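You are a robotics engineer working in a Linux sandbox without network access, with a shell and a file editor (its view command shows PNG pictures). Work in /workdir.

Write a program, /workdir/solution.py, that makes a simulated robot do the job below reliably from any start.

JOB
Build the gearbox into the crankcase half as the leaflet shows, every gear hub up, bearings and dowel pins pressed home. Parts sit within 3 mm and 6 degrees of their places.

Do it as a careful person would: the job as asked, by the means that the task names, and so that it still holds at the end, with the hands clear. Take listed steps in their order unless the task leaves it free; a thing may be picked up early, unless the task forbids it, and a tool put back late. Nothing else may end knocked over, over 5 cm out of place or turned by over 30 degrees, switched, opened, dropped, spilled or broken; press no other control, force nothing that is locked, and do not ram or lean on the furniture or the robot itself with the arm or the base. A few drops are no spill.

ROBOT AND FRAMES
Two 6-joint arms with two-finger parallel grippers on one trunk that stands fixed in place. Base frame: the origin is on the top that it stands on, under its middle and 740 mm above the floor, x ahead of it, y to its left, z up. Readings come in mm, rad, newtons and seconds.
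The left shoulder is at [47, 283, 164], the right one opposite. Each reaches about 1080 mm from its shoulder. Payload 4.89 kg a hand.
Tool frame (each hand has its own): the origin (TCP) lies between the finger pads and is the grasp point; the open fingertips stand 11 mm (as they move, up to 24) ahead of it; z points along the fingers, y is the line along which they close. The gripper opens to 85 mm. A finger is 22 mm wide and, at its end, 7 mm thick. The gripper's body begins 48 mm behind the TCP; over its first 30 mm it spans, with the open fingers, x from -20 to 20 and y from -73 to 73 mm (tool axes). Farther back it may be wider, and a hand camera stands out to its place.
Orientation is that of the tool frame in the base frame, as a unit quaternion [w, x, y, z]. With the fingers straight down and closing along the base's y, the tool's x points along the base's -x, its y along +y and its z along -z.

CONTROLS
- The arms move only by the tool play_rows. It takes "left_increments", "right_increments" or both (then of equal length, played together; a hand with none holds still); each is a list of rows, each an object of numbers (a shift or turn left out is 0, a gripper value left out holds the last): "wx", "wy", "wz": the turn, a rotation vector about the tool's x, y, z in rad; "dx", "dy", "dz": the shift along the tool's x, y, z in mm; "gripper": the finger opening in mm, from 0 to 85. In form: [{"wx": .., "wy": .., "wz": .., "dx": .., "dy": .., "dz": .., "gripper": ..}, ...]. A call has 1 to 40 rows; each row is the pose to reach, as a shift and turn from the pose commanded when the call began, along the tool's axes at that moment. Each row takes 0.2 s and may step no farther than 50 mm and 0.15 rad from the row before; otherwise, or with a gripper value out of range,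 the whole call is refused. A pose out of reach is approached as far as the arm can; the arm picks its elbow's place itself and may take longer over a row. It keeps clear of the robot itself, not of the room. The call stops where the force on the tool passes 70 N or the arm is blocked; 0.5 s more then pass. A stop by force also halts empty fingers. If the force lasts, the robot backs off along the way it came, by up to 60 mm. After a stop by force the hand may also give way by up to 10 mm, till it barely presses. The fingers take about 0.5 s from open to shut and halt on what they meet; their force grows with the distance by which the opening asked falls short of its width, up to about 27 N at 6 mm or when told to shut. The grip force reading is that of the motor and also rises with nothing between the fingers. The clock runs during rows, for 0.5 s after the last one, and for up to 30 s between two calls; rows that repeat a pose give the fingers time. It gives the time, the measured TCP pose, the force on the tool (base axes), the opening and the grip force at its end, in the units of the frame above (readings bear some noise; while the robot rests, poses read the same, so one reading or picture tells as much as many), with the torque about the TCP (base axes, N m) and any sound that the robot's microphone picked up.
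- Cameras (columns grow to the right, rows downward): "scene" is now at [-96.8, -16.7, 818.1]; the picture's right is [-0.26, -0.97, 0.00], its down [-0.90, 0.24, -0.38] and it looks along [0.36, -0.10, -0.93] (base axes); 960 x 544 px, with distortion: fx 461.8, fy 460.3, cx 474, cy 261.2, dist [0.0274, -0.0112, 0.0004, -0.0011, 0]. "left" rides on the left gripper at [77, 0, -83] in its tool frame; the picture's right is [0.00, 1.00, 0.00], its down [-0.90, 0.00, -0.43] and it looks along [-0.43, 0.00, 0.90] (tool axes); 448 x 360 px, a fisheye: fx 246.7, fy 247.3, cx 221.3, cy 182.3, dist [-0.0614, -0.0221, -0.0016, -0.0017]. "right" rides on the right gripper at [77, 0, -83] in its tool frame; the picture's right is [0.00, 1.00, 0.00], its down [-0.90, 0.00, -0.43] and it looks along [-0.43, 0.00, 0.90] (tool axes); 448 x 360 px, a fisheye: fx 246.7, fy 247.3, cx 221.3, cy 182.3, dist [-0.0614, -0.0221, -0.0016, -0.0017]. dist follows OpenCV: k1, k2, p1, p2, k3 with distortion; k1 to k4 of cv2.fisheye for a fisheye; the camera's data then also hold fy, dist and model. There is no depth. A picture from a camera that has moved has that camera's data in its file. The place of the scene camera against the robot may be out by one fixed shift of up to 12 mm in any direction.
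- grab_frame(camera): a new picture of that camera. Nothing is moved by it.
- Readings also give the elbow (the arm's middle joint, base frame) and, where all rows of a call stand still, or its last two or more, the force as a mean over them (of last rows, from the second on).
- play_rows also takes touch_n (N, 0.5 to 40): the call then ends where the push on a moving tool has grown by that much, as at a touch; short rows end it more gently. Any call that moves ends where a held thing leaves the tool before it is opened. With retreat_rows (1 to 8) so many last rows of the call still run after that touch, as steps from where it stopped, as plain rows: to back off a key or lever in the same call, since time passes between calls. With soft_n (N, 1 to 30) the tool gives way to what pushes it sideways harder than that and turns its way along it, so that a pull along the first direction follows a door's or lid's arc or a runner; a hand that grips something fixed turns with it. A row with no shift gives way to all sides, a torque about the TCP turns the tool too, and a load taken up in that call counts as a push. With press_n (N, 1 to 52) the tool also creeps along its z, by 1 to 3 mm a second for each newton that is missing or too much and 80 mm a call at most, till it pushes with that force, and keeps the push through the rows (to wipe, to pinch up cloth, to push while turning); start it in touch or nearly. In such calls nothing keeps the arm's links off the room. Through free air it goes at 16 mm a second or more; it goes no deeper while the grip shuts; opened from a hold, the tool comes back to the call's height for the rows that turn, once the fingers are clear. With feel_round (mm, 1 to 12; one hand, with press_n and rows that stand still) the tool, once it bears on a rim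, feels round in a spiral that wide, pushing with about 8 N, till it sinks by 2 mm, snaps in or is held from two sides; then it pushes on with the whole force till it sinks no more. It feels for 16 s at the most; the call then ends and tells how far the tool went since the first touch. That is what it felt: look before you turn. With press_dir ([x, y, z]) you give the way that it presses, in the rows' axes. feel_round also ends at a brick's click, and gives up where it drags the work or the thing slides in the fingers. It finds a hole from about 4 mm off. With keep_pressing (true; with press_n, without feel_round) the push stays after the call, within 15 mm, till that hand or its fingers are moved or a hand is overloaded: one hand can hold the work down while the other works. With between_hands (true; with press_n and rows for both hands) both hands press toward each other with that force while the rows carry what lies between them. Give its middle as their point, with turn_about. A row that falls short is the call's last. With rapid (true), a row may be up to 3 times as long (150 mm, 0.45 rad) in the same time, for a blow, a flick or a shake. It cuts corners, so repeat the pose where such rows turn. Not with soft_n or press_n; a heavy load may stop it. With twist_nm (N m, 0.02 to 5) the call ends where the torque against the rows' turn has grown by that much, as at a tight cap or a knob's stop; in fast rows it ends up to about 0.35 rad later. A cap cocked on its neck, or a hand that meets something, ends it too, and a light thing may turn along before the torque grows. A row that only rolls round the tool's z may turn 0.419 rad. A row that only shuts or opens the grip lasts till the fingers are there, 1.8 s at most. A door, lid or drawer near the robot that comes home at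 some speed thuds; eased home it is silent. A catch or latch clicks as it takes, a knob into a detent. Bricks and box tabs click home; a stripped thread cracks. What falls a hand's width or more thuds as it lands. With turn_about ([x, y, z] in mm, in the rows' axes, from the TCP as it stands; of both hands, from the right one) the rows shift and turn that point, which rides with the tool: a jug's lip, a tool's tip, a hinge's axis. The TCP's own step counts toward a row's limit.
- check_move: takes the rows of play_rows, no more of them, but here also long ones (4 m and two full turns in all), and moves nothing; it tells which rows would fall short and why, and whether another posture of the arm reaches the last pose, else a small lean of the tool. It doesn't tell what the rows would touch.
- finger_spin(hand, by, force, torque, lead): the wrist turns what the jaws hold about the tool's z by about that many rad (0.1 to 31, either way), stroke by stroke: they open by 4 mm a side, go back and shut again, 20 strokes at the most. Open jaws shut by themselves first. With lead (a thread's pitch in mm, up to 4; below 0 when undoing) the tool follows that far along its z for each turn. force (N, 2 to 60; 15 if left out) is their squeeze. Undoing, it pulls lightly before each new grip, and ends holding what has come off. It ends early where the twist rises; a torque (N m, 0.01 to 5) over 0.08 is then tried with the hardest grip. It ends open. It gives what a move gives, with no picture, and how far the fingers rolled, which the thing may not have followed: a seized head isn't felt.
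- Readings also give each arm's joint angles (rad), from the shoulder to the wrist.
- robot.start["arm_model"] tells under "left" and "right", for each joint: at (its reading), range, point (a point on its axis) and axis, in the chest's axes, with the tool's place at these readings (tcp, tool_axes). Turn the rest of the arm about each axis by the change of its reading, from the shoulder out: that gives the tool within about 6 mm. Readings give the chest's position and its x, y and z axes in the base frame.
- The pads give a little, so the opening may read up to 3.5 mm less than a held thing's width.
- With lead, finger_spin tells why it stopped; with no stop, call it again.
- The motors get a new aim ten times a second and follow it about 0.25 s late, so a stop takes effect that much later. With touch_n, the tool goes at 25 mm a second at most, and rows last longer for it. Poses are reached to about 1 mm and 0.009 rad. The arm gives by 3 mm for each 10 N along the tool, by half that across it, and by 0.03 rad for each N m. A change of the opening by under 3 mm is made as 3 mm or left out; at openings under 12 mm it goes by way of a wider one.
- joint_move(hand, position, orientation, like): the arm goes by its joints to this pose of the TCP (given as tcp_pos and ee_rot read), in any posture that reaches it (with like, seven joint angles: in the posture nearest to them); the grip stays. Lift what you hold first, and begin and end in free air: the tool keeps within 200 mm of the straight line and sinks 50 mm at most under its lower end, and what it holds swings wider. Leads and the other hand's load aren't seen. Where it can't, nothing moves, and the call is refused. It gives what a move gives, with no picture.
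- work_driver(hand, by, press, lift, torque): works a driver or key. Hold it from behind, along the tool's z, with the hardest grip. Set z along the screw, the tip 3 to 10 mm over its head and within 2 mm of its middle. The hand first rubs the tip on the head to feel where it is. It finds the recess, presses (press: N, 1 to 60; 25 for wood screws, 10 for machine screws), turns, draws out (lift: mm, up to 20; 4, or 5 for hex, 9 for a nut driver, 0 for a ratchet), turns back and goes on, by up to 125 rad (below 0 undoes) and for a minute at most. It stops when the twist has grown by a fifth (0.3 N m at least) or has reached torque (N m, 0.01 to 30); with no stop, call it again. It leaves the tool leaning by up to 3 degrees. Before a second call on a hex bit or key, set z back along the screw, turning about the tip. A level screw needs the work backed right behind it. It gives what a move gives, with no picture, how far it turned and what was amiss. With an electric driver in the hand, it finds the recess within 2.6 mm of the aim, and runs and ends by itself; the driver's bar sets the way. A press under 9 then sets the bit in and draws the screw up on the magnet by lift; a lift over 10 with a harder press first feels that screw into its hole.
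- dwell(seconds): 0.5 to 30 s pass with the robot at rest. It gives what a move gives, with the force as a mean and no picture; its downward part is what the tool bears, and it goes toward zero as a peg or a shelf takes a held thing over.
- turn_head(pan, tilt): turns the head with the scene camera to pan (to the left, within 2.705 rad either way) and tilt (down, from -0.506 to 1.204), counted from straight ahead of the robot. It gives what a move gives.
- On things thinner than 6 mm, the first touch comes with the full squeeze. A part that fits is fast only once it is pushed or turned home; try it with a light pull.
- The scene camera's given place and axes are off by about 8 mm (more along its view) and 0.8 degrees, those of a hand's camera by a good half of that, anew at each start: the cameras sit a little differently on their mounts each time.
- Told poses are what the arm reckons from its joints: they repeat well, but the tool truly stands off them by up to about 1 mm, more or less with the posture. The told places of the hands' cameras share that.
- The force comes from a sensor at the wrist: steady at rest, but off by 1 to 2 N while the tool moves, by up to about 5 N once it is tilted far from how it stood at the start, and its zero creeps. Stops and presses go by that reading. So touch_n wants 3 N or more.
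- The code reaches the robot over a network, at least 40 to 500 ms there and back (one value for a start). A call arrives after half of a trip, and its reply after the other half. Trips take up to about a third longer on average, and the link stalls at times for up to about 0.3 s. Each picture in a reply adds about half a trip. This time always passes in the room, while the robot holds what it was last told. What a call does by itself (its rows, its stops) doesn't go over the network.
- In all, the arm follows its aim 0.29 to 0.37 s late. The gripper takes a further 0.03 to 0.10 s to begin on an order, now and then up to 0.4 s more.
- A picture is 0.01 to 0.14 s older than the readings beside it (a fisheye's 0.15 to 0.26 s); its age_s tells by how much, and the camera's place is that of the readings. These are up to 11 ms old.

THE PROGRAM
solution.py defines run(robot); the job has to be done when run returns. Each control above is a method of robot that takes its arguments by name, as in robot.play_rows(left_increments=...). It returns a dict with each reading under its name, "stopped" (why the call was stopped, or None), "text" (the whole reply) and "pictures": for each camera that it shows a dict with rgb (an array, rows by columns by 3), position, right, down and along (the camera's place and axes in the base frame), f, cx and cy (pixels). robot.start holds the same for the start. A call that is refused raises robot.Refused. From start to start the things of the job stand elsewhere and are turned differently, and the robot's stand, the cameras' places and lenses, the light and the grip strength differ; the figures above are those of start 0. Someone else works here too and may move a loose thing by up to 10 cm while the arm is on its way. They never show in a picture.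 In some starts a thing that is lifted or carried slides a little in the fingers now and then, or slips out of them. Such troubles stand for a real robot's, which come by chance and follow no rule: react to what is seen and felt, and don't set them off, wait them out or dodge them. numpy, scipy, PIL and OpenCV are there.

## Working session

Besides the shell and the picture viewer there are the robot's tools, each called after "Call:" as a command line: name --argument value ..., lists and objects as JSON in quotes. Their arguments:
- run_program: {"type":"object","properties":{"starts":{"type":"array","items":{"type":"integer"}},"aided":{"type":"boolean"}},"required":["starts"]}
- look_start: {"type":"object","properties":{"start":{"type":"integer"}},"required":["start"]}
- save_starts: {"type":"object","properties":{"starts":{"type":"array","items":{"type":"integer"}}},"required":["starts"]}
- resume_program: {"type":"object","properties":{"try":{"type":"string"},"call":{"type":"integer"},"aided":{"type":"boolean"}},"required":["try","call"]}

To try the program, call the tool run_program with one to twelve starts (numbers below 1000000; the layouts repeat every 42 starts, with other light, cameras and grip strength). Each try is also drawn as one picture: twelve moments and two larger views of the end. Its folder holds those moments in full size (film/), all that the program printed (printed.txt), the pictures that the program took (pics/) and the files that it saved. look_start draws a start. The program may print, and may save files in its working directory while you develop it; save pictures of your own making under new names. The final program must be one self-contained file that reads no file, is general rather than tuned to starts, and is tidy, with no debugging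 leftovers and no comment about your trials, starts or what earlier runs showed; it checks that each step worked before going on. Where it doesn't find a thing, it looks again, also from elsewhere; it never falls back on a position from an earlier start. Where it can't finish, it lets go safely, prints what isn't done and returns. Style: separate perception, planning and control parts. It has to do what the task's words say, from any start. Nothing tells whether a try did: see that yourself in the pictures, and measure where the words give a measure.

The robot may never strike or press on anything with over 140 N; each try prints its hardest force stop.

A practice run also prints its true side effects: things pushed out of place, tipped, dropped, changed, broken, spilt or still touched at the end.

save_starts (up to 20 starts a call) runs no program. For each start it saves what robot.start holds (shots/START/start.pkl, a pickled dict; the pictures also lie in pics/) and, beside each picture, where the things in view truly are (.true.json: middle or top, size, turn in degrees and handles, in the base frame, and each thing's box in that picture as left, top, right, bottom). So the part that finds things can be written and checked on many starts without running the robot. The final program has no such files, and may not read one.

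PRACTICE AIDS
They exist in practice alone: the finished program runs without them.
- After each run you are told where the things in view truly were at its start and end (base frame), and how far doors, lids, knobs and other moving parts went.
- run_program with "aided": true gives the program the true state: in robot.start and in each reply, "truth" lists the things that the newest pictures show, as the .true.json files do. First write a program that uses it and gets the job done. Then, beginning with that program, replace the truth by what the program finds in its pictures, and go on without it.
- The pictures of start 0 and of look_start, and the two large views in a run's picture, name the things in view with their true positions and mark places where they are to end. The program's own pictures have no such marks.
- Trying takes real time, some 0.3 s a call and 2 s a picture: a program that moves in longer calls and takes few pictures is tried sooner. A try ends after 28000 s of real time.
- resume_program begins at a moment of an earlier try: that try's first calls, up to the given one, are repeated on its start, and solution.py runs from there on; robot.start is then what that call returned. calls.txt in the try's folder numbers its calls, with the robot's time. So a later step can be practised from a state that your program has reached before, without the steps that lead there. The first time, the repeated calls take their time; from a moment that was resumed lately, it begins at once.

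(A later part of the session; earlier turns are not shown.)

Call:
run_program --starts '[124,125,126,127,128,129]' --aided true

```text
start 124: the program ran to its end; ended at 1475 s after 616 calls; force stops 0; side effects: none; picture: runs/032_start124/film.png
truly, at the start (base frame, mm): smallest black gear middle [220.0, 371.0, 9.0], turned -67.0 degrees; largest silver gear middle [335.0, 68.0, 9.0], turned 83.0 degrees; small black gear middle [78.0, 78.0, 9.0], turned -166.0 degrees; large silver gear middle [32.0, -166.0, 9.0], turned -32.0 degrees; large black gear middle [221.0, 169.0, 9.0], turned 155.0 degrees; small silver gear middle [253.0, -386.0, 9.0], turned -121.0 degrees; largest black gear middle [459.0, 262.0, 9.0], turned -64.0 degrees; smallest silver gear middle [390.0, -391.0, 9.0], turned -101.0 degrees; wide shift fork middle [320.0, 193.0, 8.0], turned 32.0 degrees; narrow shift fork middle [340.0, -128.0, 8.0], turned 31.0 degrees; shift drum middle [261.0, -175.0, 35.0], turned 146.0 degrees; small ball bearing middle [227.0, 240.0, 5.0], turned 4.0 degrees; large ball bearing middle [499.0, -302.0, 6.0], turned 55.0 degrees; dowel pin middle [361.0, -7.0, 5.0], turned 157.0 degrees; dowel pin middle [125.0, 43.0, 5.0], turned -146.0 degrees; gearbox leaflet middle [536.0, -11.0, 133.0], turned -90.0 degrees
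truly, at the end (base frame, mm): largest silver gear middle [205.0, -18.0, 35.0], turned 152.0 degrees; large silver gear middle [205.0, -19.0, 52.0], turned 38.0 degrees; large black gear middle [205.0, 34.0, 69.0], turned 162.0 degrees; small silver gear middle [205.0, -18.0, 69.0], turned -64.0 degrees; largest black gear middle [205.0, 34.0, 86.0], turned 175.0 degrees; smallest silver gear middle [205.0, -19.0, 86.0], turned -31.0 degrees; wide shift fork middle [231.0, -4.0, 61.0], turned -149.0 degrees; narrow shift fork middle [231.0, 19.0, 78.0], turned 151.0 degrees; shift drum middle [280.0, 8.0, 58.0], turned 100.0 degrees; small ball bearing middle [205.0, 34.0, 100.0], turned 5.0 degrees; large ball bearing middle [205.0, -18.0, 101.0], turned 75.0 degrees; dowel pin middle [205.0, 91.0, 50.0], turned -168.0 degrees; dowel pin middle [205.0, -83.0, 50.0], turned -54.0 degrees

start 125: the program ran to its end; ended at 321 s after 95 calls; force stops 0; side effects: none; picture: runs/032_start125/film.png
truly, at the start (base frame, mm): smallest black gear middle [97.0, 32.0, 9.0], turned 98.0 degrees; largest silver gear middle [429.0, -357.0, 9.0], turned -61.0 degrees; small black gear middle [72.0, 193.0, 9.0], turned -119.0 degrees; large silver gear middle [84.0, -94.0, 9.0], turned 103.0 degrees; large black gear middle [362.0, 43.0, 9.0], turned -159.0 degrees; small silver gear middle [304.0, -354.0, 9.0], turned 134.0 degrees; largest black gear middle [408.0, 251.0, 9.0], turned -91.0 degrees; smallest silver gear middle [141.0, -224.0, 9.0], turned -10.0 degrees; wide shift fork middle [249.0, -236.0, 8.0], turned -107.0 degrees; narrow shift fork middle [343.0, -172.0, 8.0], turned 84.0 degrees; shift drum middle [264.0, 142.0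, 35.0], turned 86.0 degrees; small ball bearing middle [350.0, -49.0, 5.0], turned -103.0 degrees; large ball bearing middle [402.0, -120.0, 6.0], turned -179.0 degrees; dowel pin middle [369.0, 342.0, 5.0], turned -129.0 degrees; dowel pin middle [208.0, 107.0, 5.0], turned -63.0 degrees; gearbox leaflet middle [542.0, -50.0, 133.0], turned -90.0 degrees
truly, at the end (base frame, mm): smallest black gear middle [143.0, 40.0, 9.0], turned -53.0 degrees; largest silver gear middle [429.0, -357.0, 9.0], turned -61.0 degrees; small black gear middle [72.0, 193.0, 9.0], turned -119.0 degrees; large silver gear middle [84.0, -94.0, 9.0], turned 103.0 degrees; large black gear middle [362.0, 43.0, 9.0], turned -159.0 degrees; small silver gear middle [304.0, -354.0, 9.0], turned 134.0 degrees; largest black gear middle [408.0, 251.0, 9.0], turned -91.0 degrees; smallest silver gear middle [141.0, -224.0, 9.0], turned -10.0 degrees; wide shift fork middle [249.0, -236.0, 8.0], turned -107.0 degrees; narrow shift fork middle [343.0, -172.0, 8.0], turned 84.0 degrees; shift drum middle [264.0, 142.0, 35.0], turned 86.0 degrees; small ball bearing middle [350.0, -49.0, 5.0], turned -103.0 degrees; large ball bearing middle [402.0, -120.0, 6.0], turned -179.0 degrees; dowel pin middle [369.0, 342.0, 5.0], turned -129.0 degrees; dowel pin middle [208.0, 107.0, 5.0], turned -63.0 degrees

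start 126: the program ran to its end; ended at 1385 s after 592 calls; force stops 0; side effects: none; picture: runs/032_start126/film.png
truly, at the start (base frame, mm): smallest black gear middle [245.0, -202.0, 9.0], turned 96.0 degrees; largest silver gear middle [14.0, -277.0, 9.0], turned -99.0 degrees; small black gear middle [327.0, 195.0, 9.0], turned 175.0 degrees; large silver gear middle [122.0, -187.0, 9.0], turned -46.0 degrees; large black gear middle [64.0, 73.0, 9.0], turned 165.0 degrees; small silver gear middle [221.0, -470.0, 9.0], turned 125.0 degrees; largest black gear middle [372.0, 306.0, 9.0], turned -77.0 degrees; smallest silver gear middle [271.0, -326.0, 9.0], turned 36.0 degrees; wide shift fork middle [317.0, 50.0, 8.0], turned -166.0 degrees; narrow shift fork middle [228.0, 144.0, 8.0], turned 90.0 degrees; shift drum middle [125.0, 252.0, 35.0], turned 169.0 degrees; small ball bearing middle [114.0, 191.0, 5.0], turned -64.0 degrees; large ball bearing middle [349.0, -59.0, 6.0], turned 113.0 degrees; dowel pin middle [304.0, 279.0, 5.0], turned 36.0 degrees; dowel pin middle [278.0, 108.0, 5.0], turned 79.0 degrees; gearbox leaflet middle [502.0, -7.0, 133.0], turned -90.0 degrees
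truly, at the end (base frame, mm):

start 127: the program ran to its end; ended at 2027 s after 777 calls; force stops 0; side effects: none; picture: runs/032_start127/film.png
truly, at the start (base frame, mm): smallest black gear middle [246.0, 688.0, 9.0], turned -75.0 degrees; largest silver gear middle [437.0, 104.0, 9.0], turned -97.0 degrees; small black gear middle [186.0, 351.0, 9.0], turned -5.0 degrees; large silver gear middle [359.0, 223.0, 9.0], turned 66.0 degrees; large black gear middle [293.0, 606.0, 9.0], turned -82.0 degrees; small silver gear middle [159.0, 123.0, 9.0], turned 34.0 degrees; largest black gear middle [498.0, 679.0, 9.0], turned 34.0 degrees; smallest silver gear middle [482.0, 199.0, 9.0], turned 52.0 degrees; wide shift fork middle [490.0, 324.0, 8.0], turned -67.0 degrees; narrow shift fork middle [469.0, 420.0, 8.0], turned -78.0 degrees; shift drum middle [184.0, 600.0, 35.0], turned -82.0 degrees; small ball bearing middle [453.0, 604.0, 5.0], turned 167.0 degrees; large ball bearing middle [419.0, 330.0, 6.0], turned 178.0 degrees; dowel pin middle [449.0, 773.0, 5.0], turned -116.0 degrees; dowel pin middle [168.0, 408.0, 5.0], turned -133.0 degrees; red spring middle [438.0, -95.0, 14.0], turned 90.0 degrees
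truly, at the end (base frame, mm): largest silver gear middle [305.0, 382.0, 35.0], turned -28.0 degrees; small black gear middle [305.0, 434.0, 52.0], turned 174.0 degrees; large silver gear middle [305.0, 382.0, 52.0], turned 137.0 degrees; large black gear middle [305.0, 434.0, 69.0], turned -142.0 degrees; small silver gear middle [305.0, 382.0, 69.0], turned 83.0 degrees; largest black gear middle [305.0, 434.0, 86.0], turned -26.0 degrees; smallest silver gear middle [305.0, 382.0, 86.0], turned 49.0 degrees; narrow shift fork middle [331.0, 420.0, 78.0], turned 150.0 degrees; shift drum middle [380.0, 408.0, 58.0], turned 99.0 degrees; small ball bearing middle [305.0, 434.0, 100.0], turned 43.0 degrees; large ball bearing middle [305.0, 382.0, 101.0], turned -124.0 degrees; dowel pin middle [305.0, 491.0, 50.0], turned 123.0 degrees; dowel pin middle [305.0, 317.0, 50.0], turned -52.0 degrees

start 128: the program ran to its end; ended at 1913 s after 757 calls; force stops 0; side effects: none; picture: runs/032_start128/film.png
truly, at the start (base frame, mm): smallest black gear middle [401.0, 206.0, 9.0], turned 156.0 degrees; largest silver gear middle [472.0, -209.0, 9.0], turned -114.0 degrees; small black gear middle [247.0, 569.0, 9.0], turned -33.0 degrees; large silver gear middle [333.0, -270.0, 9.0], turned 128.0 degrees; large black gear middle [485.0, 516.0, 9.0], turned -52.0 degrees; small silver gear middle [349.0, -137.0, 9.0], turned 7.0 degrees; largest black gear middle [204.0, 417.0, 9.0], turned 132.0 degrees; smallest silver gear middle [227.0, -209.0, 9.0], turned 127.0 degrees; wide shift fork middle [181.0, -118.0, 8.0], turned 148.0 degrees; narrow shift fork middle [120.0, 192.0, 8.0], turned 138.0 degrees; shift drum middle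 [386.0, 93.0, 16.0], turned -89.0 degrees; small ball bearing middle [416.0, 422.0, 5.0], turned 178.0 degrees; large ball bearing middle [184.0, -6.0, 6.0], turned 33.0 degrees; dowel pin middle [332.0, 402.0, 5.0], turned -120.0 degrees; dowel pin middle [173.0, 267.0, 5.0], turned -55.0 degrees; gearbox leaflet middle [597.0, 166.0, 133.0], turned -90.0 degrees
truly, at the end (base frame, mm): smallest black gear middle [255.0, 184.0, 35.0], turned -81.0 degrees; largest silver gear middle [255.0, 132.0, 35.0], turned -39.0 degrees; small black gear middle [255.0, 184.0, 52.0], turned -74.0 degrees; large silver gear middle [255.0, 132.0, 52.0], turned 148.0 degrees; large black gear middle [255.0, 184.0, 69.0], turned -43.0 degrees; small silver gear middle [255.0, 132.0, 69.0], turned -60.0 degrees; largest black gear middle [255.0, 184.0, 86.0], turned 131.0 degrees; smallest silver gear middle [255.0, 132.0, 86.0], turned -151.0 degrees; wide shift fork middle [280.0, 146.0, 61.0], turned -150.0 degrees; narrow shift fork middle [281.0, 170.0, 78.0], turned 150.0 degrees; shift drum middle [330.0, 158.0, 58.0], turned 50.0 degrees; small ball bearing middle [255.0, 184.0, 100.0], turned 176.0 degrees; large ball bearing middle [255.0, 132.0, 101.0], turned 103.0 degrees; dowel pin middle [255.0, 241.0, 50.0], turned -90.0 degrees; dowel pin middle [255.0, 67.0, 50.0], turned -68.0 degrees

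start 129: the program ran to its end; ended at 1334 s after 645 calls; force stops 0; side effects: none; picture: runs/032_start129/film.png
truly, at the start (base frame, mm): smallest black gear middle [449.0, 539.0, 9.0], turned -173.0 degrees; largest silver gear middle [464.0, -88.0, 9.0], turned 5.0 degrees; small black gear middle [496.0, 450.0, 9.0], turned 34.0 degrees; large silver gear middle [171.0, 90.0, 9.0], turned 85.0 degrees; large black gear middle [397.0, 402.0, 9.0], turned -31.0 degrees; small silver gear middle [305.0, -103.0, 9.0], turned -140.0 degrees; largest black gear middle [138.0, 200.0, 9.0], turned -144.0 degrees; smallest silver gear middle [299.0, 24.0, 9.0], turned 105.0 degrees; wide shift fork middle [449.0, 31.0, 8.0], turned -14.0 degrees; narrow shift fork middle [479.0, 264.0, 8.0], turned 31.0 degrees; shift drum middle [460.0, 187.0, 35.0], turned -86.0 degrees; small ball bearing middle [204.0, 486.0, 5.0], turned -41.0 degrees; large ball bearing middle [175.0, 3.0, 6.0], turned -46.0 degrees; dowel pin middle [131.0, 332.0, 5.0], turned -75.0 degrees; dowel pin middle [419.0, 324.0, 5.0], turned 131.0 degrees; gearbox leaflet middle [642.0, 202.0, 133.0], turned -91.0 degrees
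truly, at the end (base frame, mm): smallest black gear middle [305.0, 234.0, 35.0], turned -48.0 degrees; largest silver gear middle [305.0, 182.0, 35.0], turned 50.0 degrees; small black gear middle [305.0, 234.0, 52.0], turned 145.0 degrees; large silver gear middle [305.0, 181.0, 52.0], turned 114.0 degrees; large black gear middle [305.0, 234.0, 69.0], turned -88.0 degrees; small silver gear middle [305.0, 182.0, 69.0], turned -37.0 degrees; largest black gear middle [305.0, 234.0, 86.0], turned -63.0 degrees; smallest silver gear middle [305.0, 182.0, 86.0], turned -155.0 degrees; narrow shift fork middle [331.0, 220.0, 78.0], turned 150.0 degrees; shift drum middle [380.0, 208.0, 58.0], turned -82.0 degrees; small ball bearing middle [305.0, 234.0, 100.0], turned 108.0 degrees; large ball bearing middle [305.0, 182.0, 101.0], turned 81.0 degrees; dowel pin middle [305.0, 117.0, 50.0], turned -109.0 degrees; dowel pin middle [305.0, 291.0, 50.0], turned 57.0 degrees
```

```bash
cd /workdir; for s in 124 125 126 127 128 129; do echo == $s; grep -h "DROP\|examine\|pinch\|trying again\|GAVE\|VERDICT\|Traceback\|Error\|!!" runs/032_start$s/log.txt | grep -v "left the tool" | cut -c1-200; done
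```

```text
== 124
the smallest black gear is not where it was; trying again
      [53] r n8t4 [155.2, 358.1, 35.2] F [0.2, -0.2, -0.4] w 34.8 t 136.3  !!SHORT row 8 (row 8: the arm would meet the robot's body; short by 4.0 mm and 0.0 rad) 
the right arm fell short; trying again
      [54] r n6 [155.2, 358.1, 35.3] F [0.4, -0.1, -0.3] w 34.8 t 137.3  !!SHORT row 1 (row 1: the arm would meet the robot's body; short by 5.0 mm and 0.0 rad) 
      [55] r n20 [155.2, 358.1, 35.3] F [0.4, -0.1, -0.3] w 34.8 t 143.2  !!SHORT row 1 (row 1: the arm would meet the robot's body; short by 15.0 mm and 0.035 rad) 
      [57] r n20 [155.2, 358.1, 35.3] F [0.3, 0.0, -0.3] w 34.8 t 145.3  !!SHORT row 1 (row 1: the arm would meet the robot's body; short by 15.0 mm and 0.035 rad) 
      [59] r n20 [155.2, 358.1, 35.3] F [0.2, -0.2, -0.2] w 34.8 t 147.3  !!SHORT row 1 (row 1: the arm would meet the robot's body; short by 15.0 mm and 0.035 rad) 
   DROP XSbl [-65.   85.2  58.2]
the smallest black gear has slipped out; trying again
   examine XSbl [-64.3  80.8   0. ] -> (np.float64(0.83), [-63.0, 97.0, 10.0], 4) err [ 0.1  0.  -1.2] 0 pics 28 32 cpu 34
   DROP wish [158.   92.8  71.7]
the wide shift fork has slipped out; trying again
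   examine wish [158.6  94.    0. ] -> (np.float64(1.04), [142.0, 84.0, 10.0], 4) err [ 1.1  0.3 -1.6] 0 pics 42 46 cpu 58
   DROP labl [141.3  82.3 155.5]
the large black gear has slipped out; trying again
   examine labl [68.3 57.3  0. ] -> (np.float64(0.92), [177.0, 90.0, 8.0], 1) err [-0.6  0.8  0.9] 0 pics 50 58 cpu 73
   DROP smsi [-164.2  -85.6  144.8]
the small silver gear has slipped out; trying again
   examine smsi [-125.9  -64.1    0. ] -> (np.float64(0.59), [-168.0, -75.0, 10.0], 4) err [ 0.4  1.9 -1.5] 0 pics 64 68 cpu 32
   DROP XLbl [ 24.3 154.9 125.7]
the largest black gear has slipped out; trying again
   examine XLbl [ 23.9 156.2   0. ] -> (np.float64(0.94), [25.0, 154.0, 8.0], 0) err [-1.7  0.6  1. ] 0 pics 74 78 cpu 29
   DROP dopi [ 18.9 140.8  59. ]
the dowel pin has slipped out; trying again
   examine dopi [ 19.3 141.5   0. ] -> (np.float64(1.18), [-2.0, 126.0, 10.0], 1) err [-1.1  0.6 -0.5] 180 pics 91 95 cpu 12
VERDICT ['XSbl:unseen', 'smbl:unseen']
== 125
the smallest black gear has slipped out; trying again
   examine XSbl [116.7 241.1   0. ] -> (np.float64(0.82), [60.0, 265.0, 9.0], 3) err [-0.3  1.1  0. ] 0 pics 20 28 cpu 64
   DROP XSbl [-65.6  83.3  57.9]
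the smallest black gear has slipped out; trying again
   examine XSbl [-65.4  80.3   0. ] -> (np.float64(0.79), [-61.0, 81.0, 10.0], 9) err [-0.4  1.2 -0.5] 0 pics 30 34 cpu 34
GAVE UP the smallest black gear is out of reach
VERDICT ['XSbl:[-61.2  56.  -25.5] 0 -53.0', 'XLsi:[ 224.9 -288.5  -25.5] 0 -61.0', 'smbl:[-132.2  209.   -42.5] 0 -119.0', 'lasi:[-120.1  -25.5  -42.5] 0 103.0', 'wish:[  19.7 -181.8  -53. ] 0 -107.0
== 126
   DROP XSbl [ 80.5 -45.7 146.9]
the smallest black gear has slipped out; trying again
   examine XSbl [24.9  1.   0. ] -> (np.float64(0.7), [105.0, -38.0, 13.0], 89) err [ 0.6 -1.   0.2] 90 pics 21 29 cpu 70
   pinch (27.5, 41.5) hand 55 part 35
      [84] l n12 [301.8, -222.7, 41.1] F [-2.9, 2.9, -1.0] w 39.4 t 261.3  !!SHORT row 9 (row 9: joint 3 at its end (1 is at the shoulder); short by 5.0 mm and 0.0 rad) 
      [85] l n5 [300.4, -221.3, 59.9] F [-2.3, 2.8, -1.6] w 39.4 t 262.6  !!SHORT row 3 (row 3: joint 3 at its end (1 is at the shoulder); short by 19.0 mm and 0.0 rad) 
   examine XSbl [ 139.6 -140.4    0. ] -> (np.float64(0.85), [138.0, -146.0, 9.0], 4) err [ 1.4 -0.1  0.4] 0 pics 29 33 cpu 37
the wide shift fork is not where it was; trying again
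   DROP labl [135.3  74.4 155.5]
the large black gear has slipped out; trying again
   examine labl [69.4 44.1  0. ] -> (np.float64(0.96), [133.0, 76.0, 8.0], 0) err [ 1.1 -0.8  1.4] 0 pics 49 57 cpu 70
   DROP smsi [-112.4 -120.3   95.8]
the small silver gear has slipped out; trying again
   examine smsi [-112.6 -120.2    0. ] -> (np.float64(0.88), [-110.0, -120.0, 9.0], 3) err [-0.2 -1.  -0.2] 0 pics 63 67 cpu 35
   DROP XSsi [  39.5 -258.5  154.4]
the smallest silver gear has slipped out; trying again
   examine XSsi [  30.5 -180.2    0. ] -> (np.float64(0.94), [43.0, -261.0, 9.0], 0) err [ 1.2 -0.2 -0.2] 0 pics 75 83 cpu 57
== 127
   DROP XSbl [ 20.7 137.   85.4]
the smallest black gear has slipped out; trying again
      [57] r n2 [288.0, 492.8, 152.7] F [-0.2, -0.2, -1.2] w 85.1 t 162.3  !!SHORT row 1 (row 1: the arm would meet the robot's body; short by 16.0 mm and 0.052 rad) 
      [66] r n10 [260.4, 477.6, 187.1] F [-0.2, -0.4, -1.1] w 85.1 t 188.1  !!SHORT row 9 (row 9: the arm would meet the robot's body; short by 7.0 mm and 0.07 rad) 
   examine XSbl [ 20.6 136.9   0. ] -> (np.float64(0.81), [18.0, 138.0, 10.0], 3) err [-0.2 -0.4 -1.2] 0 pics 22 24 cpu 19
   DROP smsi [ -32.9 -175.6  155.8]
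the small silver gear has slipped out; trying again
   examine smsi [ -16.3 -141.2    0. ] -> (np.float64(0.85), [-43.0, -189.0, 9.0], 1) err [ 1.   0.  -0.2] 0 pics 40 44 cpu 38
   DROP nash [182.6  48.   91.9]
the narrow shift fork has slipped out; trying again
   examine nash [182.7  47.5   0. ] -> (np.float64(1.11), [164.0, 59.0, 8.0], 2) err [ 0.9 -0.1 -0.1] 0 pics 48 52 cpu 64
   DROP XSsi [105.2 -92.4 155.8]
the smallest silver gear has slipped out; trying again
   examine XSsi [ 81.7 -70.6   0. ] -> (np.float64(0.78), [113.0, -105.0, 17.0], 21) err [ 0.7 -0.9  0. ] 23 pics 58 62 cpu 33
   pinch (30.0, 44.0) hand 0 part 0
   examine XSsi [ 119.7 -180.2    0. ] -> (np.float64(0.91), [120.0, -178.0, 9.0], 0) err [ 0.9 -0.5 -0.2] 0 pics 62 66 cpu 31
   DROP shdr [170.1  32.6 105.7]
the shift drum has slipped out; trying again
   examine shdr [169.9  32.9   0. ] -> (np.float64(0.62), [167.0, 34.0, 35.0], 0) err [ 1.   0.6 -0. ] 0 pics 72 76 cpu 32
the shift drum lies otherwise than thought; trying again
   DROP smba [ 26.3 167.  136.3]
the small ball bearing has slipped out; trying again
      [501] r n2 [293.5, 494.4, 142.5] F [-1.8, -0.9, -0.8] w 85.1 t 1372.7  !!SHORT row 1 (row 1: the arm would meet the robot's body; short by 5.0 mm and 0.017 rad) 
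   examine smba [ 25.6 130.    0. ] -> (np.float64(1.03), [23.0, 167.0, 6.0], 177) err [ 0.8 -0.5 -0.5] 0 pics 82 85 cpu 17
   DROP laba [122.9 -72.9 146.3]
the large ball bearing has slipped out; trying again
   examine laba [ 43.2 -36.3   0. ] -> (np.float64(1.19), [120.0, -72.0, 6.0], 176) err [ 0.5 -0.1 -0.3] 0 pics 89 97 cpu 45
the dowel pin lies otherwise than thought; trying again
the dowel pin lies otherwise than thought; trying again
VERDICT ['XSbl:unseen', 'wish:unseen']
== 128
the largest silver gear has slipped out; trying again
   examine XLsi [ 12.1 -58.3   0. ] -> (np.float64(0.71), [30.0, -140.0, 14.0], 6) err [ 0.1 -0.3  1.9] 11 pics 25 33 cpu 78
   pinch (30.0, 44.0) hand 0 part 0
   examine XLsi [ 120.1 -179.9    0. ] -> (np.float64(0.9), [119.0, -180.0, 9.0], 0) err [-0.5  0.4  0.4] 0 pics 33 37 cpu 37
   DROP lasi [  23.5 -131.9  155. ]
the large silver gear has slipped out; trying again
   examine lasi [ 11.6 -60.1   0. ] -> (np.float64(0.9), [23.0, -164.0, 9.0], 2) err [ 0.4 -0.5  0. ] 0 pics 45 53 cpu 75
   DROP wish [ -4.4 -96.4 150.8]
the wide shift fork has slipped out; trying again
   examine wish [ 32.3 -33.7   0. ] -> (np.float64(1.06), [-15.0, -158.0, 9.0], 3) err [ 0.4 -1.4 -1. ] 0 pics 57 65 cpu 110
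   DROP labl [114.   21.  154.7]
the large black gear has slipped out; trying again
   examine labl [38.2 23.1  0. ] -> (np.float64(0.91), [163.0, 28.0, 8.0], 1) err [ 0.1 -0.4  0.7] 0 pics 69 77 cpu 59
the fingers met something beside the small silver gear; trying again
   examine smsi [  92.7 -292.6    0. ] -> (np.float64(0.86), [94.0, -295.0, 9.0], 1) err [-0.2  0.2 -0.2] 0 pics 81 85 cpu 31
   DROP nash [-99.1  -0.   71.5]
the narrow shift fork has slipped out; trying again
   examine nash [-98.7  -0.8   0. ] -> (np.float64(1.15), [-119.0, 11.0, 9.0], 2) err [ 0.1 -0.1 -1.2] 0 pics 89 93 cpu 48
   DROP XLbl [-17.2 145.1 155.2]
the largest black gear has slipped out; trying again
   examine XLbl [-2.6 65.   0. ] -> (np.float64(0.89), [-22.0, 196.0, 8.0], 1) err [-0.9  0.2  0.8] 0 pics 97 105 cpu 61
   DROP smba [ 21.8 155.5  66.3]
the small ball bearing has slipped out; trying again
   examine smba [ 21.8 155.6   0. ] -> (np.float64(1.15), [23.0, 157.0, 6.0], 3) err [-0.4 -0.4 -0.6] 0 pics 115 119 cpu 18
   DROP dopi [ 27.9 149.6  59.3]
the dowel pin has slipped out; trying again
   examine dopi [ 22.1 141.4   0. ] -> (np.float64(0.87), [8.0, 133.0, 6.0], 92) err [-0.9  0.5 -0.5] 90 pics 125 129 cpu 7
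VERDICT ok
== 129
   stock 16 smbl:0.94/1.0/1 labl:0.91/1.3/1 XSbl:0.91/1.0/2 nash:0.66/1.2/1 wish:0.64/1.4/1 XLbl:0.89/1.2/1 dopiL:0.85/1.0/2 smsi:0.83/0.9/1 XLsi:0.83/1.3/2 XSsi:0.82/1.2/1 lasi:0.80/1.3/2 dopiL:0.79/
the large silver gear is not where it was; trying again
   DROP lasi [-108.2  -67.7  145.1]
the large silver gear has slipped out; trying again
   examine lasi [-70.9 -58.9   0. ] -> (np.float64(0.77), [-110.0, -68.0, 10.0], 1) err [ 0.9  1.7 -0.5] 0 pics 29 33 cpu 37
the large black gear has slipped out; trying again
   examine labl [ 67.7 199.6   0. ] -> (np.float64(0.86), [78.0, 198.0, 8.0], 0) err [0.3 1.6 1. ] 0 pics 39 43 cpu 39
      [361] r n8t4 [221.1, 476.9, 54.4] F [0.7, 1.2, -0.1] w 42.5 t 765.8  !!SHORT row 3 (row 3: the arm would meet the robot's body; short by 7.0 mm and 0.0 rad) 
the right arm fell short; trying again
      [364] r n6 [225.0, 483.6, 102.2] F [0.6, 0.8, 0.0] w 42.5 t 781.6  !!SHORT row 4 (row 4: the arm would meet the robot's body; short by 5.0 mm and 0.0 rad) 
the right arm has no way there; trying again
   DROP laba [-108.   -67.8  145.4]
the large ball bearing has slipped out; trying again
   examine laba [-34.9 -45.4   0. ] -> (np.float64(1.18), [-106.0, -67.0, 7.0], 1) err [ 0.9 -0.1 -0.8] 0 pics 64 72 cpu 39
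the large ball bearing does not go into its place; trying again
   DROP dopi [ -12.6 -151.5   68.5]
the dowel pin has slipped out; trying again
   examine dopi [ -12.5 -151.8    0. ] -> (np.float64(0.92), [-5.0, -135.0, 5.0], 90) err [ 1.7  1.  -0.5] 90 pics 84 88 cpu 3
VERDICT ['wish:unseen']
```

```bash
cd /workdir && wc -l src/*.py && cat solution.py && cat x4.py && cat devrun.py && cat build.py && cat ed.py
```

```text
   377 src/a_base.py
   319 src/b_robot.py
   217 src/c_picture.py
   289 src/d_parts.py
   146 src/e_fallen.py
   511 src/f_plan.py
   226 src/g_control.py
   502 src/h_job.py
  2587 total
import sys; sys.path.insert(0,"/workdir")
from x4 import run
"dev: artificial drops, then the normal recovery"
from devrun import *
import sol
class Dropper(Traced):
    chance=0.4
    def carry_over(s,step,move):
        if not hasattr(s,'rng'): s.rng=np.random.default_rng(int(s.robot.start['left_tcp_pos'][0]*10)); s.tried=set()
        arm=s.arms[move.hand]; hand=move.hand
        if step in s.tried or s.rng.random()>s.chance: s.tried.add(step); return super().carry_over(step,move)
        s.tried.add(step)
        def cut(poses,*a,**k):
            del arm.play; poses=list(poses); n=len(poses)-int(s.rng.integers(3,9)); n=max(n,1)
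            arm.play(poses[:max(n-20,0)]); poses=poses[max(n-20,0):]; n=min(n,20)
            steps=[arm.aim.inverse()@p for p in poses[:n+2]]; rows=[dict(zip(ROW_KEYS,map(float,np.r_[t.p,to_rotvec(t.R)]))) for t in steps]; rows[n-1]['gripper']=min(arm.width+10,85)
            arm.held=None; arm.read(s.robot.play_rows(**{hand+'_increments':rows})); arm.aim=poses[len(rows)-1]; arm.play([arm.aim]*2,0)
            print('   DROP',short(step.kind),poses[n-1].p-s.room.case.p); raise Slipped(step.kind,arm.pose.p)
        arm.play=cut
        try: super().carry_over(step,move)
        finally: arm.__dict__.pop('play',None)
@logged
def run(r):
    j=Dropper(r); j.prepare()
    for step in LEAFLET:
        try: j.do_step(step)
        except Trouble as e:
            print('GAVE UP',e); j.clear_hands(); break
    j.finish(); verdict(j)
import sys; sys.path.insert(0,'/workdir')
import pickle,time,traceback,functools,os
from sol import *
import sol
K={k.name:k for k in KINDS}
np.set_printoptions(suppress=True,linewidth=220,precision=1)
class Log:
    "robot wrapper that keeps pictures with truth and readings"
    def __init__(s,robot,verbose=True):
        s.r=robot; s.start=robot.start; s.Refused=robot.Refused; s.last=robot.start; s.shots=[]; s.truth={}; s.verbose=verbose; s.tag=''; s.n=0; s.events=[]; s.note(robot.start)
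    def note(s,r):
        seen={}
        for t in r.get('truth') or []: seen.setdefault(t['name'],[]).append(t)
        for k,v in seen.items():
            if k!='dowel pin' or len(v)>=2 or k not in s.truth: s.truth[k]=v
        s.seen=seen
        for c,p in (r.get('pictures') or {}).items():
            s.shots.append(dict(cam=c,data=dict(p),truth=r.get('truth'),tag=s.tag,call=s.n,state={k:v for k,v in s.last.items() if k.startswith(('left_','right_'))}))
    def __getattr__(s,name):
        def f(**kw):
            r=getattr(s.r,name)(**kw); s.n+=1
            if 'left_tcp_pos' in r: s.last=r
            if r.get('pictures'): s.note(r)
            if name=='play_rows':
                h='left' if 'left_increments' in kw else 'right'; st=r['stopped'] or ''
                st='TOUCH' if 'as much as was asked' in st else st and '!!STOP '+st[:110]
                for k in r:
                    if 'out of reach' in k: st+=' !!SHORT '+str(r[k])[:110]
                if '!!' in st and 'left the tool' not in st: s.events.append((s.n,h,st,{k:v for k,v in r.items() if k.startswith(('left_','right_'))}))
                print(f"      [{s.n}] {h[0]} n{len(kw[h+'_increments'])}{'t%g'%kw['touch_n'] if 'touch_n' in kw else ''}",r[h+'_tcp_pos'],'F',r[h+'_force'],'w',r[h+'_width'],'t',r['time'],st,r.get('heard') or '')
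            elif name=='grab_frame': print(f"      [{s.n}] pic {kw['camera']} #{len(s.shots)-1}")
            return r
        return f
    def save(s,extra=None): pickle.dump((s.shots,extra),open('shots.pkl','wb')); pickle.dump(s.events,open('events.pkl','wb'))
def part_of(t):
    k=K[t['name']]; c=np.array(t['centre'],float); y=t['yaw']*DEG
    if 45<t['tilt']<135: return Part(k,lying_pose(k,c,y-90*DEG))
    if k.jaws: c=c-24.5*heading(y)
    return Part(k,level_pose(c[0],c[1],y))
short=lambda k:''.join(w[:2] for w in k.name.replace('smallest','XS').replace('largest','XL').split()[:2])
class Traced(Job):
    def err(s,p,fresh=False):
        ts=(s.robot.seen if fresh else s.robot.truth).get(p.kind.name,[])
        if not ts: return None,None
        t=min(ts,key=lambda t:norm(t['centre']-p.middle)); return t['centre']-p.middle,t
    def stock(s):
        o=[]
        for p in s.room.loose:
            e,t=s.err(p); o.append(f"{short(p.kind)}{'' if p.sure else '?'}{'L' if p.lying else ''}:{p.score:.2f}/{p.pixel:.1f}"+('' if e is None else f"/{norm(e[:2]):.0f}"+'!!!'*bool(norm(e[:2])>15)))
        print('   stock',len(o),' '.join(o))
    def find_case(s):
        s.robot.tag='scene'; super().find_case(); print('   case',s.room.case.p,round(s.room.case.yaw/DEG),'leaflet',s.room.leaflet.p,s.room.leaflet_half)
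    def calibrate_hand(s,h):
        s.robot.tag='cal'; o=super().calibrate_hand(h); print('   cal',h,len(o),s.arms[h].mount*[1,1,1,57,57,57],s.cases.get(h) and s.cases[h].p); return o
    def survey(s,*a):
        s.robot.tag='survey'; t=time.process_time(); super().survey(*a); s.stock(); print('   survey cpu',round(time.process_time()-t))
    def look_at(s,t): print('   look_at',t); return super().look_at(t)
    def choose(s,step,*a):
        t=time.process_time(); part,m=super().choose(step,*a)
        print(f"{step.kind.name}: {m.hand} {'fit' if m.fits else 'SHIFT'}{' slant'*(m.slant>0)} cost {m.cost:.1f} at {part.middle} drop {m.goal.p[2]-step.seat if m.fits else 0:.1f} tilt {np.arccos(-m.grasp.R[2,2].clip(-1,1))/DEG:.0f} cpu {time.process_time()-t:.0f} t {s.robot.last['time']}"); return part,m
    def home_in(s,arm,part,grasp,slant):
        s.robot.tag='look '+part.kind.name
        try: g=super().home_in(arm,part,grasp,slant)
        except Elsewhere: s.stock(); raise
        e,t=s.err(part,True); print('   found',round(part.score,2),e,t and part.shows_yaw and round(wrap(part_of(t).yaw-part.yaw,np.pi)/DEG,1),'grasp z',round(grasp.p[2],1),'n',len(s.room.loose)); s.robot.tag='held '+part.kind.name; return g
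    def carry_over(s,step,move):
        super().carry_over(step,move)
        if step.kind.bore: return
        arm=s.arms[move.hand]; sh=s.robot.shots[-1]['state']; w,x,y,z=sh[arm.hand+'_ee_rot']
        pose=Pose(np.array(sh[arm.hand+'_tcp_pos']),Rotation.from_quat([x,y,z,w]).as_matrix()); p=Part(step.kind,pose@arm.held.pose); e,t=s.err(p,True)
        print('   inhand',e,t and t['tilt'],t and step.kind.jaws and round(wrap(t['yaw']*DEG-p.yaw)/DEG))
    def lower(s,step,arm,end):
        n=s.robot.n; super().lower(step,arm,end); print('   lowered in',s.robot.n-n,'calls')
    def reach_top(s,step,arm):
        arm=super().reach_top(step,arm); print('   proud',round(arm.tips-step.top,1),arm.push); return arm
    def examine(s,kind,spot):
        s.robot.tag='examine'; t=time.process_time(); lo=len(s.robot.shots); p=super().examine(kind,spot); e,tr=s.err(p or Part(kind,Pose(at_height(spot,0),np.eye(3))))
        print('   examine',short(kind),at_height(spot,0)-s.room.case.p,'->',p and (round(p.score,2),(p.middle-s.room.case.p).round().tolist(),round(np.arccos(p.pose.R[2,2].clip(-1,1))/DEG)),'err',e,tr and tr['tilt'],'pics',lo,len(s.robot.shots),'cpu',round(time.process_time()-t)); return p
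    def pinch(s,part,move):
        print('   pinch',move.widths,'hand',round(np.arccos(-(move.goal@move.held.pose.inverse()).R[2,2].clip(-1,1))/DEG),'part',round(np.arccos(move.goal.R[2,2].clip(-1,1))/DEG)); s.robot.tag='pinch'; return super().pinch(part,move)
    def recover(s,kind,near):
        s.dump(f'lost_{s.robot.n}.pkl',lost=(kind.name,near)); super().recover(kind,near)
    def rework(s,*a): print('   !!REWORK'); return super().rework(*a)
    def do_step(s,step):
        super().do_step(step); s.dump(f'job_{len(s.room.built)}.pkl')
    def prepare(s): super().prepare(); s.dump('job_0.pkl')
    def dump(s,name='job.pkl',**more):
        r=s.robot; s.robot=None
        for a in s.arms.values(): a.robot=None
        pickle.dump((s,more),open(name,'wb')); s.robot=r
        for a in s.arms.values(): a.robot=r
        print('dumped',name,'after call',r.n,'t',r.last['time'],'cpu',round(time.process_time()))
def load(name,r):
    j,more=pickle.load(open(name,'rb')); j.robot=r
    for a in j.arms.values(): a.robot=r
    for p in j.room.loose+[a.held for a in j.arms.values() if a.held]: p.kind=K[p.kind.name]
    j.room.built=LEAFLET[:len(j.room.built)]; j.lost=[(K[k.name],p) for k,p in getattr(j,'lost',[])]
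    for p in j.room.doubted: p.kind=K[p.kind.name]
    return j,more
def verdict(j):
    "truth at the end, from the head camera (aided runs only)"
    r=j.robot; r.truth={}; r.grab_frame(camera='scene'); bad=[]
    if not r.truth: return
    for st in LEAFLET:
        want=Part(st.kind,j.room.seat(st)); e,t=j.err(want)
        if e is None: bad.append(short(st.kind)+':unseen')
        elif norm(e[:2])>2.2 or abs(e[2])>0.6 or (t['tilt']>4 and not(st.kind is DOWEL and t['tilt']>176)) or st.kind.jaws and abs(wrap(t['yaw']*DEG-want.yaw))>3*DEG: bad.append(f"{short(st.kind)}:{e} {t['tilt']} {t['yaw']}")
    print('VERDICT','ok' if not bad else bad)
def logged(f):
    def run(robot):
        out=sys.stdout; sys.stdout=open('log.txt','w',buffering=1); r=Log(robot); extra=None
        try: extra=f(r)
        except Exception: traceback.print_exc(file=sys.stdout); print('CRASH',file=out)
        r.save(extra); sys.stdout=out
    return run
@logged
def full(r):
    made=[]
    def make(robot): made.append(Traced(robot)); return made[0]
    sol.Job=make; sol.run(r)
    if made[0].room: verdict(made[0])
import glob,sys
src=''.join(open(f).read() for f in sorted(glob.glob('/workdir/src/*.py')))
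open('/workdir/sol.py','w').write(src)
if 'final' in sys.argv: open('/workdir/solution.py','w').write(src)
def edit(f,*pairs):
    f='/workdir/src/'+f; s=open(f).read()
    for a,b in pairs:
        if isinstance(a,tuple): a=s[s.index(a[0]):s.index(a[1],s.index(a[0]))]
        assert s.count(a)==1,(f,a,s.count(a))
        s=s.replace(a,b)
    open(f,'w').write(s)
```

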